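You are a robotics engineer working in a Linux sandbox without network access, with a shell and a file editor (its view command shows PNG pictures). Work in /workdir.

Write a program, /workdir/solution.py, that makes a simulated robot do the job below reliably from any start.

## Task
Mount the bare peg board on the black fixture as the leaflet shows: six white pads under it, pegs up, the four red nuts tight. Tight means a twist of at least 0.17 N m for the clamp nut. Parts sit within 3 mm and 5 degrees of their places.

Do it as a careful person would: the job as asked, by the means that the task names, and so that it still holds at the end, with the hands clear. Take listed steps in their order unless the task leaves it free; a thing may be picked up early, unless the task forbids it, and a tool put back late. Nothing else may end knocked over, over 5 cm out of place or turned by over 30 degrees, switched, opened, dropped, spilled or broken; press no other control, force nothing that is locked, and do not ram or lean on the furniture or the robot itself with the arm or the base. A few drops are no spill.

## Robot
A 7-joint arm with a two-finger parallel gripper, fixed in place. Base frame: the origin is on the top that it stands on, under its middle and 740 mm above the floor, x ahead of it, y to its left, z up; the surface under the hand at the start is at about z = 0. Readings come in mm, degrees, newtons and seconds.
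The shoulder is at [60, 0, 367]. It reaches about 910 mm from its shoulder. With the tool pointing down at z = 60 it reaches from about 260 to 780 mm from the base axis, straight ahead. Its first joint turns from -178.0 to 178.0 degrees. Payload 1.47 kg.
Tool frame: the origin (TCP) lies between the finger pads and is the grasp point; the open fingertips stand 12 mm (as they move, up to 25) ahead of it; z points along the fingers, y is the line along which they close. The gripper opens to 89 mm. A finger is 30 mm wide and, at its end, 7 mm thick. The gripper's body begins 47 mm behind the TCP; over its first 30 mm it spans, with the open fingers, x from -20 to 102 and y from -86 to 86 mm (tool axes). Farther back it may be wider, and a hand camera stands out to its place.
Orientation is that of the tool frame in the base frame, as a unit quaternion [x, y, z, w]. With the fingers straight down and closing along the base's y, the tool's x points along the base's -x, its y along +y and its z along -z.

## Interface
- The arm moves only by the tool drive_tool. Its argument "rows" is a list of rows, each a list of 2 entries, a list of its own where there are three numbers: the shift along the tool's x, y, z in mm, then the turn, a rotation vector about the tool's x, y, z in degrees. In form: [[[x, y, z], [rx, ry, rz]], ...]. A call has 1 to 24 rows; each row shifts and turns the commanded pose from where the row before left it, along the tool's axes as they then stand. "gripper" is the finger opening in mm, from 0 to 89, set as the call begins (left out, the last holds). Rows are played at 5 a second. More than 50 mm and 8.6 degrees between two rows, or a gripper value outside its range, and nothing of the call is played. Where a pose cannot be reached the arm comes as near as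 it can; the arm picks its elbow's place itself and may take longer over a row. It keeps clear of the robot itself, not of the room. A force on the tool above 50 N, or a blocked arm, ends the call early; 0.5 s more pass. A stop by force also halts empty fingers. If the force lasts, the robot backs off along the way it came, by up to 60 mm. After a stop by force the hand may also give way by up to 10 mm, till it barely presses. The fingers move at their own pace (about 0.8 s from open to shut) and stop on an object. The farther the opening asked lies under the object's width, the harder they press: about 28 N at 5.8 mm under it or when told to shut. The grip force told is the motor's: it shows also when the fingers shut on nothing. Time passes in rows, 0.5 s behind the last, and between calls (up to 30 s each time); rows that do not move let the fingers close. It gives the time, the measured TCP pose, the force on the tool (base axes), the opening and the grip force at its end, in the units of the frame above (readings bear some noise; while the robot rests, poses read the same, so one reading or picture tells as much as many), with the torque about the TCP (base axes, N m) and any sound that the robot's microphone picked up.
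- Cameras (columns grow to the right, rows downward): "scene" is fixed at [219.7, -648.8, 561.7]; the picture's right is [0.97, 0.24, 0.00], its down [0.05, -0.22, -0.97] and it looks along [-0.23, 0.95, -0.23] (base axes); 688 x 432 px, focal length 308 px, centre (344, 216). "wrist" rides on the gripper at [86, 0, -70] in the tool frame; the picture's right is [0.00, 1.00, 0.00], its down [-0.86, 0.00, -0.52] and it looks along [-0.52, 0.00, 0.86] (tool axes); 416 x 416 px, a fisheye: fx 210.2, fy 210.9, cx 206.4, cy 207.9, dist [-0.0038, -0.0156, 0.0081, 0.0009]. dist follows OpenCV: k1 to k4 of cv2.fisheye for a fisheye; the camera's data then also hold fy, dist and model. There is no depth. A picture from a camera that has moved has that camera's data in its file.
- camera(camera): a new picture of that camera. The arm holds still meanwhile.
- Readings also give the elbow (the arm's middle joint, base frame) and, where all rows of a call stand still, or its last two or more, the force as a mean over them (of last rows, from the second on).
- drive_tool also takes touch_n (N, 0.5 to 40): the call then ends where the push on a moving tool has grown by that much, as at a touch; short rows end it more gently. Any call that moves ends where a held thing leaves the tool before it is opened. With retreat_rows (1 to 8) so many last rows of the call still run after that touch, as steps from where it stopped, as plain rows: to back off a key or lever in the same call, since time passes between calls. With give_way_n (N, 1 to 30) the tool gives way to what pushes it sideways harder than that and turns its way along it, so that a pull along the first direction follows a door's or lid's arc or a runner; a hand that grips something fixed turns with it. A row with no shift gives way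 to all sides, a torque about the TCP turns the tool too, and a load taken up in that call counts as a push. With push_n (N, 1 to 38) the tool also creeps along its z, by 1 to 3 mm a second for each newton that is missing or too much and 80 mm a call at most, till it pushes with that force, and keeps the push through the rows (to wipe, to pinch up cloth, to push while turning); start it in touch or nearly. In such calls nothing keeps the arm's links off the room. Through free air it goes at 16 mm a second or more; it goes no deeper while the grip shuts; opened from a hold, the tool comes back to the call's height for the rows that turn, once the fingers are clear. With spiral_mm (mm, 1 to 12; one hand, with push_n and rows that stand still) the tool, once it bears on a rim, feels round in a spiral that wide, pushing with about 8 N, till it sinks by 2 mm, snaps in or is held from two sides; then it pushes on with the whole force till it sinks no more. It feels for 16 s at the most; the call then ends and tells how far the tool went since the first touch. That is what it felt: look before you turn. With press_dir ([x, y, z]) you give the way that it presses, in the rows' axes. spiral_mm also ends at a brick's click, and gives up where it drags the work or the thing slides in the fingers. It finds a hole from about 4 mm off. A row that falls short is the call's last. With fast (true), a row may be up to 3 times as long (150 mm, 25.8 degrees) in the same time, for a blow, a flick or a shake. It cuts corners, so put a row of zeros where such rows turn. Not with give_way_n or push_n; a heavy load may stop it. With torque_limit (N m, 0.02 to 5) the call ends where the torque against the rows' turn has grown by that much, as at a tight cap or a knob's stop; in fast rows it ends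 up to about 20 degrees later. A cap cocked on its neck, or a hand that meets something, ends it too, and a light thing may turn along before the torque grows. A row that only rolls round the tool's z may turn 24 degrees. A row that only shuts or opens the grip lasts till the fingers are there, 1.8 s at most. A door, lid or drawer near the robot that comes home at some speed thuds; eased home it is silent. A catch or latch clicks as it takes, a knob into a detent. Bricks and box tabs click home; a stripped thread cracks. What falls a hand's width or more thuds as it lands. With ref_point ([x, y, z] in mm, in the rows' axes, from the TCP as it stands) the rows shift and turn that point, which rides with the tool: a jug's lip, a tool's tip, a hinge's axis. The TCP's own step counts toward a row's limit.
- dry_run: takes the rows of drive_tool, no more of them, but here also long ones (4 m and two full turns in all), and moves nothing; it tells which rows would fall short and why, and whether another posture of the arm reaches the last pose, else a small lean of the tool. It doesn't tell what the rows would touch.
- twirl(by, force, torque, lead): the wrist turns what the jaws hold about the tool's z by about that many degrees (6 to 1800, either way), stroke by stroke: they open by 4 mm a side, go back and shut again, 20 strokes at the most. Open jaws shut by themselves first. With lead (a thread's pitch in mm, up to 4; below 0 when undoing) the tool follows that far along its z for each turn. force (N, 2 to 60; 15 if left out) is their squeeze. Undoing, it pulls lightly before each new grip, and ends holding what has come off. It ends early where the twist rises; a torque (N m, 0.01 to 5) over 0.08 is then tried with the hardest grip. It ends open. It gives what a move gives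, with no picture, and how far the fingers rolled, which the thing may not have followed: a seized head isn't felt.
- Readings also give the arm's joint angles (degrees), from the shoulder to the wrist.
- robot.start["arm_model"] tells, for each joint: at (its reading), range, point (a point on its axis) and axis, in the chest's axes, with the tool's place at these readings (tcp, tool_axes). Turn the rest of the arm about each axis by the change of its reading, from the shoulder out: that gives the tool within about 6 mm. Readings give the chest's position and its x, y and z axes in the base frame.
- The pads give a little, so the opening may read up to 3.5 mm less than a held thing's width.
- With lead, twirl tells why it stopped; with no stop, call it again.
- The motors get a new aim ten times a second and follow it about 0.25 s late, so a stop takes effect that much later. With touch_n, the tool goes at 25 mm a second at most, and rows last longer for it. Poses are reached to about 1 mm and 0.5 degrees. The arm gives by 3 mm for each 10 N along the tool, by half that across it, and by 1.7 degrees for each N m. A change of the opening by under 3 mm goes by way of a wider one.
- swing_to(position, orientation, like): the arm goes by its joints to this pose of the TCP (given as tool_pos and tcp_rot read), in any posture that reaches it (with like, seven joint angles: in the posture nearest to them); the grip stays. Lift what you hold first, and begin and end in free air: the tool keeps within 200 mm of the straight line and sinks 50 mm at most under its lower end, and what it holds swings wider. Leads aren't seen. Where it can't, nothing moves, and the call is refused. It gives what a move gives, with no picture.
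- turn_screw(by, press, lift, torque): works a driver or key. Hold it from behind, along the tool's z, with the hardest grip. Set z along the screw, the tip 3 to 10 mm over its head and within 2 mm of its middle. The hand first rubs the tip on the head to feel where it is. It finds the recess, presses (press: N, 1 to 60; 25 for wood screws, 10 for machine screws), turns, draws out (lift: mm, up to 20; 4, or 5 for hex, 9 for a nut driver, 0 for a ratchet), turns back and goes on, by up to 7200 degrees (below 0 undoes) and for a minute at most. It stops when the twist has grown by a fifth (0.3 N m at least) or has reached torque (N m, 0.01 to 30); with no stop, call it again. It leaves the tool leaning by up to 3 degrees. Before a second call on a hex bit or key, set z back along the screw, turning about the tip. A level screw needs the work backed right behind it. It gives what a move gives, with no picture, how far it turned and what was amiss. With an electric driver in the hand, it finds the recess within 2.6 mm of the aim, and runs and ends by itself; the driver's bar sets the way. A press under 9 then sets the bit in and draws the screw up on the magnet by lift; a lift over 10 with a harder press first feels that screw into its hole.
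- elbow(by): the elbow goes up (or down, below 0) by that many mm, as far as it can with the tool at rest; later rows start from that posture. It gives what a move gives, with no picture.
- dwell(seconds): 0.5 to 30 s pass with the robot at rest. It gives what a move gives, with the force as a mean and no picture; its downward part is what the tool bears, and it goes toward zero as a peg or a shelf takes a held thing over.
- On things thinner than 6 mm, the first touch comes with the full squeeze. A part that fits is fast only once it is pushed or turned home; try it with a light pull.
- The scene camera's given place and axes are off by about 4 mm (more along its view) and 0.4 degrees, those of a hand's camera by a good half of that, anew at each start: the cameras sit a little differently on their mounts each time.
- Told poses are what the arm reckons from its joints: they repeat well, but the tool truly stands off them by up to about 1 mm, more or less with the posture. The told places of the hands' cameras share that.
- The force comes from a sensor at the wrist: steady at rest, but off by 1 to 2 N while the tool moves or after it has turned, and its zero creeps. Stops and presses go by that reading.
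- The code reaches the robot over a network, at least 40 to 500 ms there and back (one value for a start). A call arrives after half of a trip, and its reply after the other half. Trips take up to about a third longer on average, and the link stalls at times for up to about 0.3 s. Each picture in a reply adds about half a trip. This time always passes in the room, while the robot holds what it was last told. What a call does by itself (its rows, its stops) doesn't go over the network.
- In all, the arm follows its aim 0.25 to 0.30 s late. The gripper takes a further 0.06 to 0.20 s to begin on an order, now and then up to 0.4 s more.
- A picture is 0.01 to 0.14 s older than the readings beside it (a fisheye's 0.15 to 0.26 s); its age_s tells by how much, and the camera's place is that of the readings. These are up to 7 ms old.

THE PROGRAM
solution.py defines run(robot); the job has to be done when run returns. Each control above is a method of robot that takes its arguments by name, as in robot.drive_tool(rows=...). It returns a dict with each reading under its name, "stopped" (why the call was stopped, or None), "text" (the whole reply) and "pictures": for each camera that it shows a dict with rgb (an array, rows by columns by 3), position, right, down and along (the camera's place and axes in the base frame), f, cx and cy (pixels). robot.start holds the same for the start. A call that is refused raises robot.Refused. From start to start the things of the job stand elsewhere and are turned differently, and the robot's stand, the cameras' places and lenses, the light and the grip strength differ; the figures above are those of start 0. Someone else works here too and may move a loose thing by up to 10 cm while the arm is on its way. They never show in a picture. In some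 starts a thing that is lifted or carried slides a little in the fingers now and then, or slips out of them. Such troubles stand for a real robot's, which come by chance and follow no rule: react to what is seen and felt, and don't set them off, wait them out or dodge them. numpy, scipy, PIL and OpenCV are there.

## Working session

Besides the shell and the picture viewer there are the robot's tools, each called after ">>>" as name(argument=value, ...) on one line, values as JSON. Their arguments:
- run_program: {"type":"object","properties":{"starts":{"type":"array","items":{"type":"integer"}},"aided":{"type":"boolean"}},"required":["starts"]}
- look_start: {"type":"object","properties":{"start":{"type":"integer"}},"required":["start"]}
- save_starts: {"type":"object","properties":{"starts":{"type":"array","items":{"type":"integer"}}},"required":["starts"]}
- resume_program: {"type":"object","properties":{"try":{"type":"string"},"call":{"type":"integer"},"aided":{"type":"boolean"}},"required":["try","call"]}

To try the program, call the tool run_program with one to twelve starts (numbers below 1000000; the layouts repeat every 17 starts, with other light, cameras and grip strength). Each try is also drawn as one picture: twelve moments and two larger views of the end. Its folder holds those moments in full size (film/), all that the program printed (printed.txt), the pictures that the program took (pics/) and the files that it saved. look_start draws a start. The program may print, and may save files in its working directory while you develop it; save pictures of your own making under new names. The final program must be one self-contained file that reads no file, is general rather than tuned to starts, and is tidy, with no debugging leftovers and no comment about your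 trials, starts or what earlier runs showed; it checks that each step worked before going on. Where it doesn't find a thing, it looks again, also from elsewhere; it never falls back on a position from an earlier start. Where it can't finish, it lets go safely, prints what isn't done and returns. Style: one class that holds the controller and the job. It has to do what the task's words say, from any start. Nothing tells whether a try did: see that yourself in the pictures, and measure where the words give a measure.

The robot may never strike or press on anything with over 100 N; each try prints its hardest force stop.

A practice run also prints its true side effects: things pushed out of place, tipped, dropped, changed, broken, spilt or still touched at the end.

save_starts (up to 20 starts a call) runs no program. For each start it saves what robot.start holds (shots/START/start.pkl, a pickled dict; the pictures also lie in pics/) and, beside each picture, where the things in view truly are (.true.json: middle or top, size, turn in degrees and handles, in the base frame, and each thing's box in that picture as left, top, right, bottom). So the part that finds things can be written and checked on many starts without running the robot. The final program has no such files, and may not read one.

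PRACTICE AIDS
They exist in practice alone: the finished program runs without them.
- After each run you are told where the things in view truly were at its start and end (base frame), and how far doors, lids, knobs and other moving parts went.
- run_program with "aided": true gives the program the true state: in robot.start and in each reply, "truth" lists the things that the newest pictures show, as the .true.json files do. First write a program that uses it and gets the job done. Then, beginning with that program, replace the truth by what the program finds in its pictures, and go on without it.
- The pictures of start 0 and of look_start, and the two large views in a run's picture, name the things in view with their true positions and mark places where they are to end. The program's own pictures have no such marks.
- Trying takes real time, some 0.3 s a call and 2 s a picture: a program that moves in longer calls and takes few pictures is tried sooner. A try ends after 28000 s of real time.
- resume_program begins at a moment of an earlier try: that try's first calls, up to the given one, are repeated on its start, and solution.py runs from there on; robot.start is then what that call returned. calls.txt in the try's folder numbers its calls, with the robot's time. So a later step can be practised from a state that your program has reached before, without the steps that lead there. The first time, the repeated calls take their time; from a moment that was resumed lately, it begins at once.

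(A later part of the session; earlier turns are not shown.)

View /workdir/dev/sheet84.png

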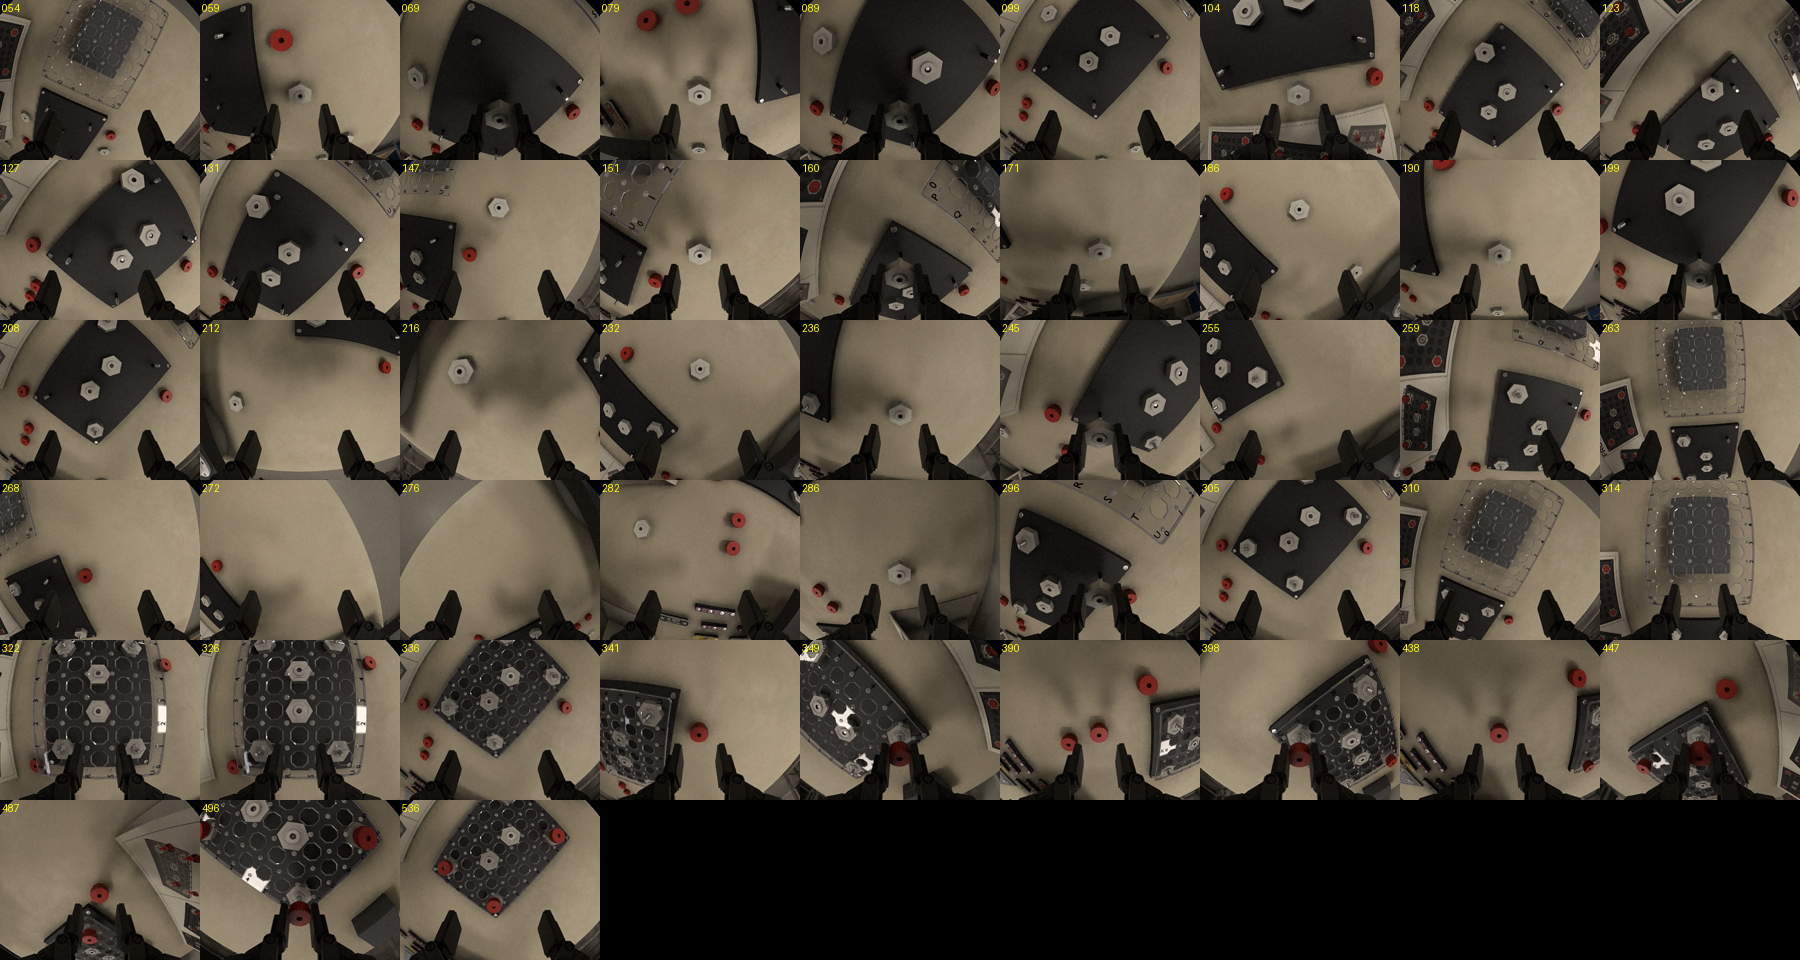

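View /workdir/dev/sheet94.png

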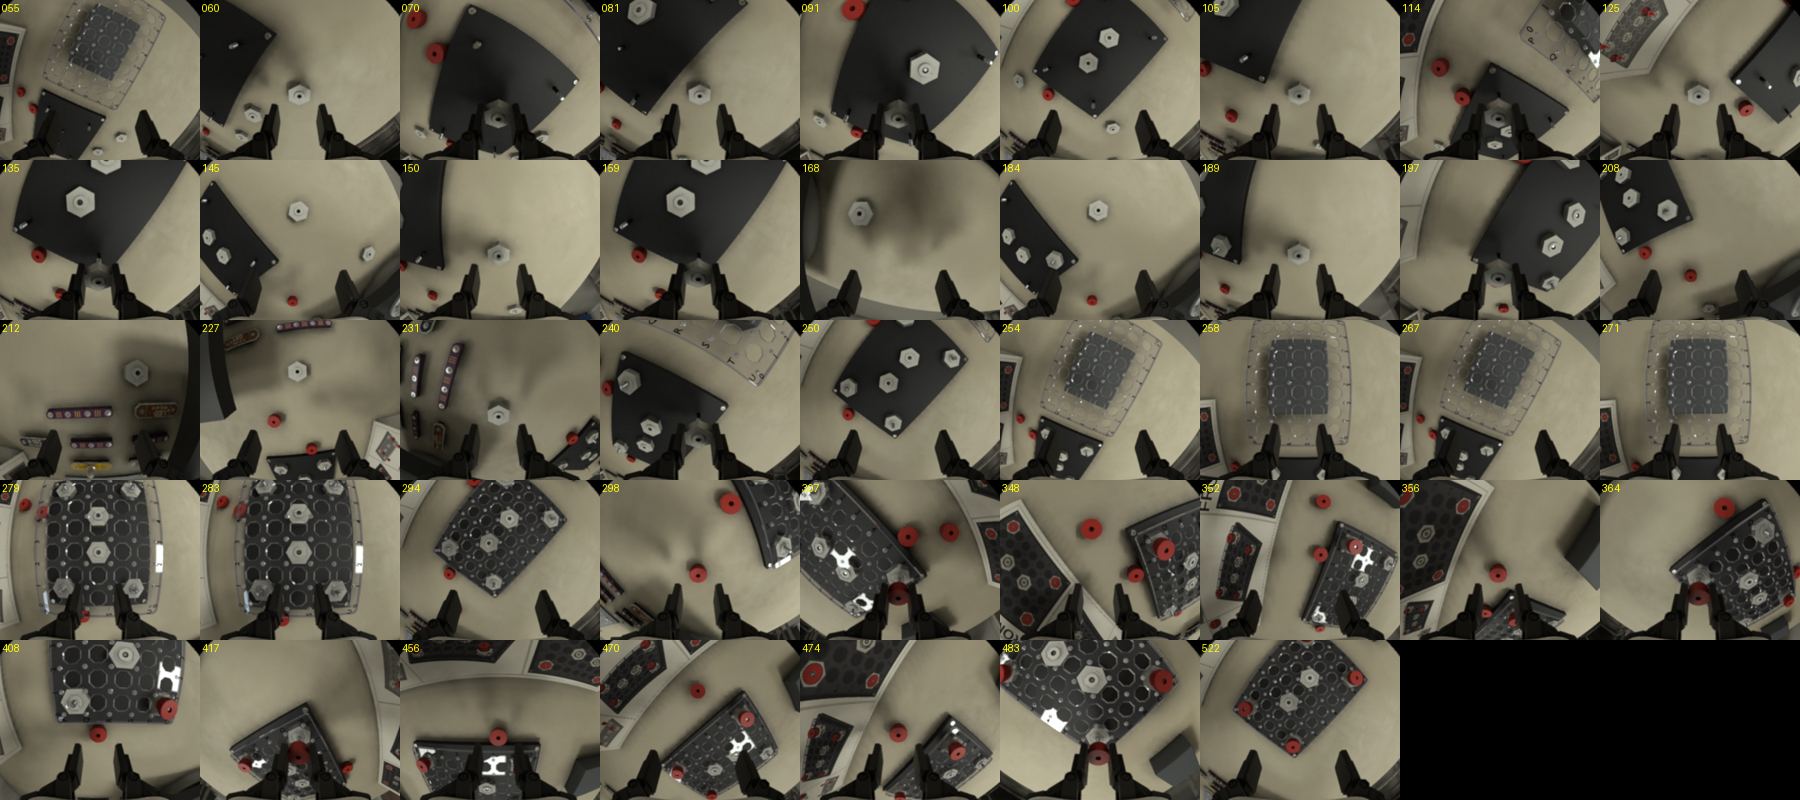

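View /workdir/runs/035_start84/film.png

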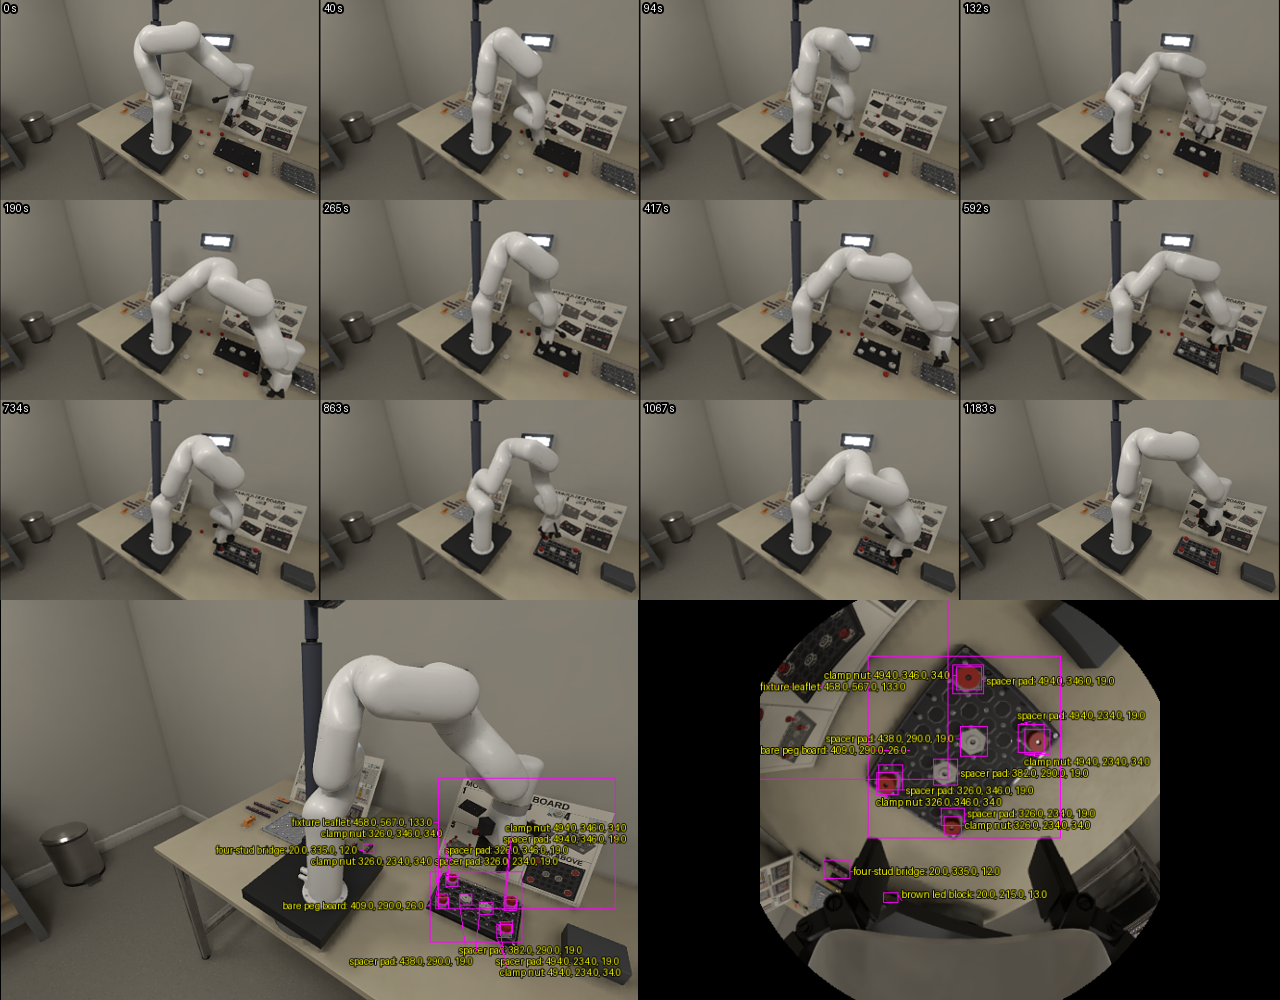

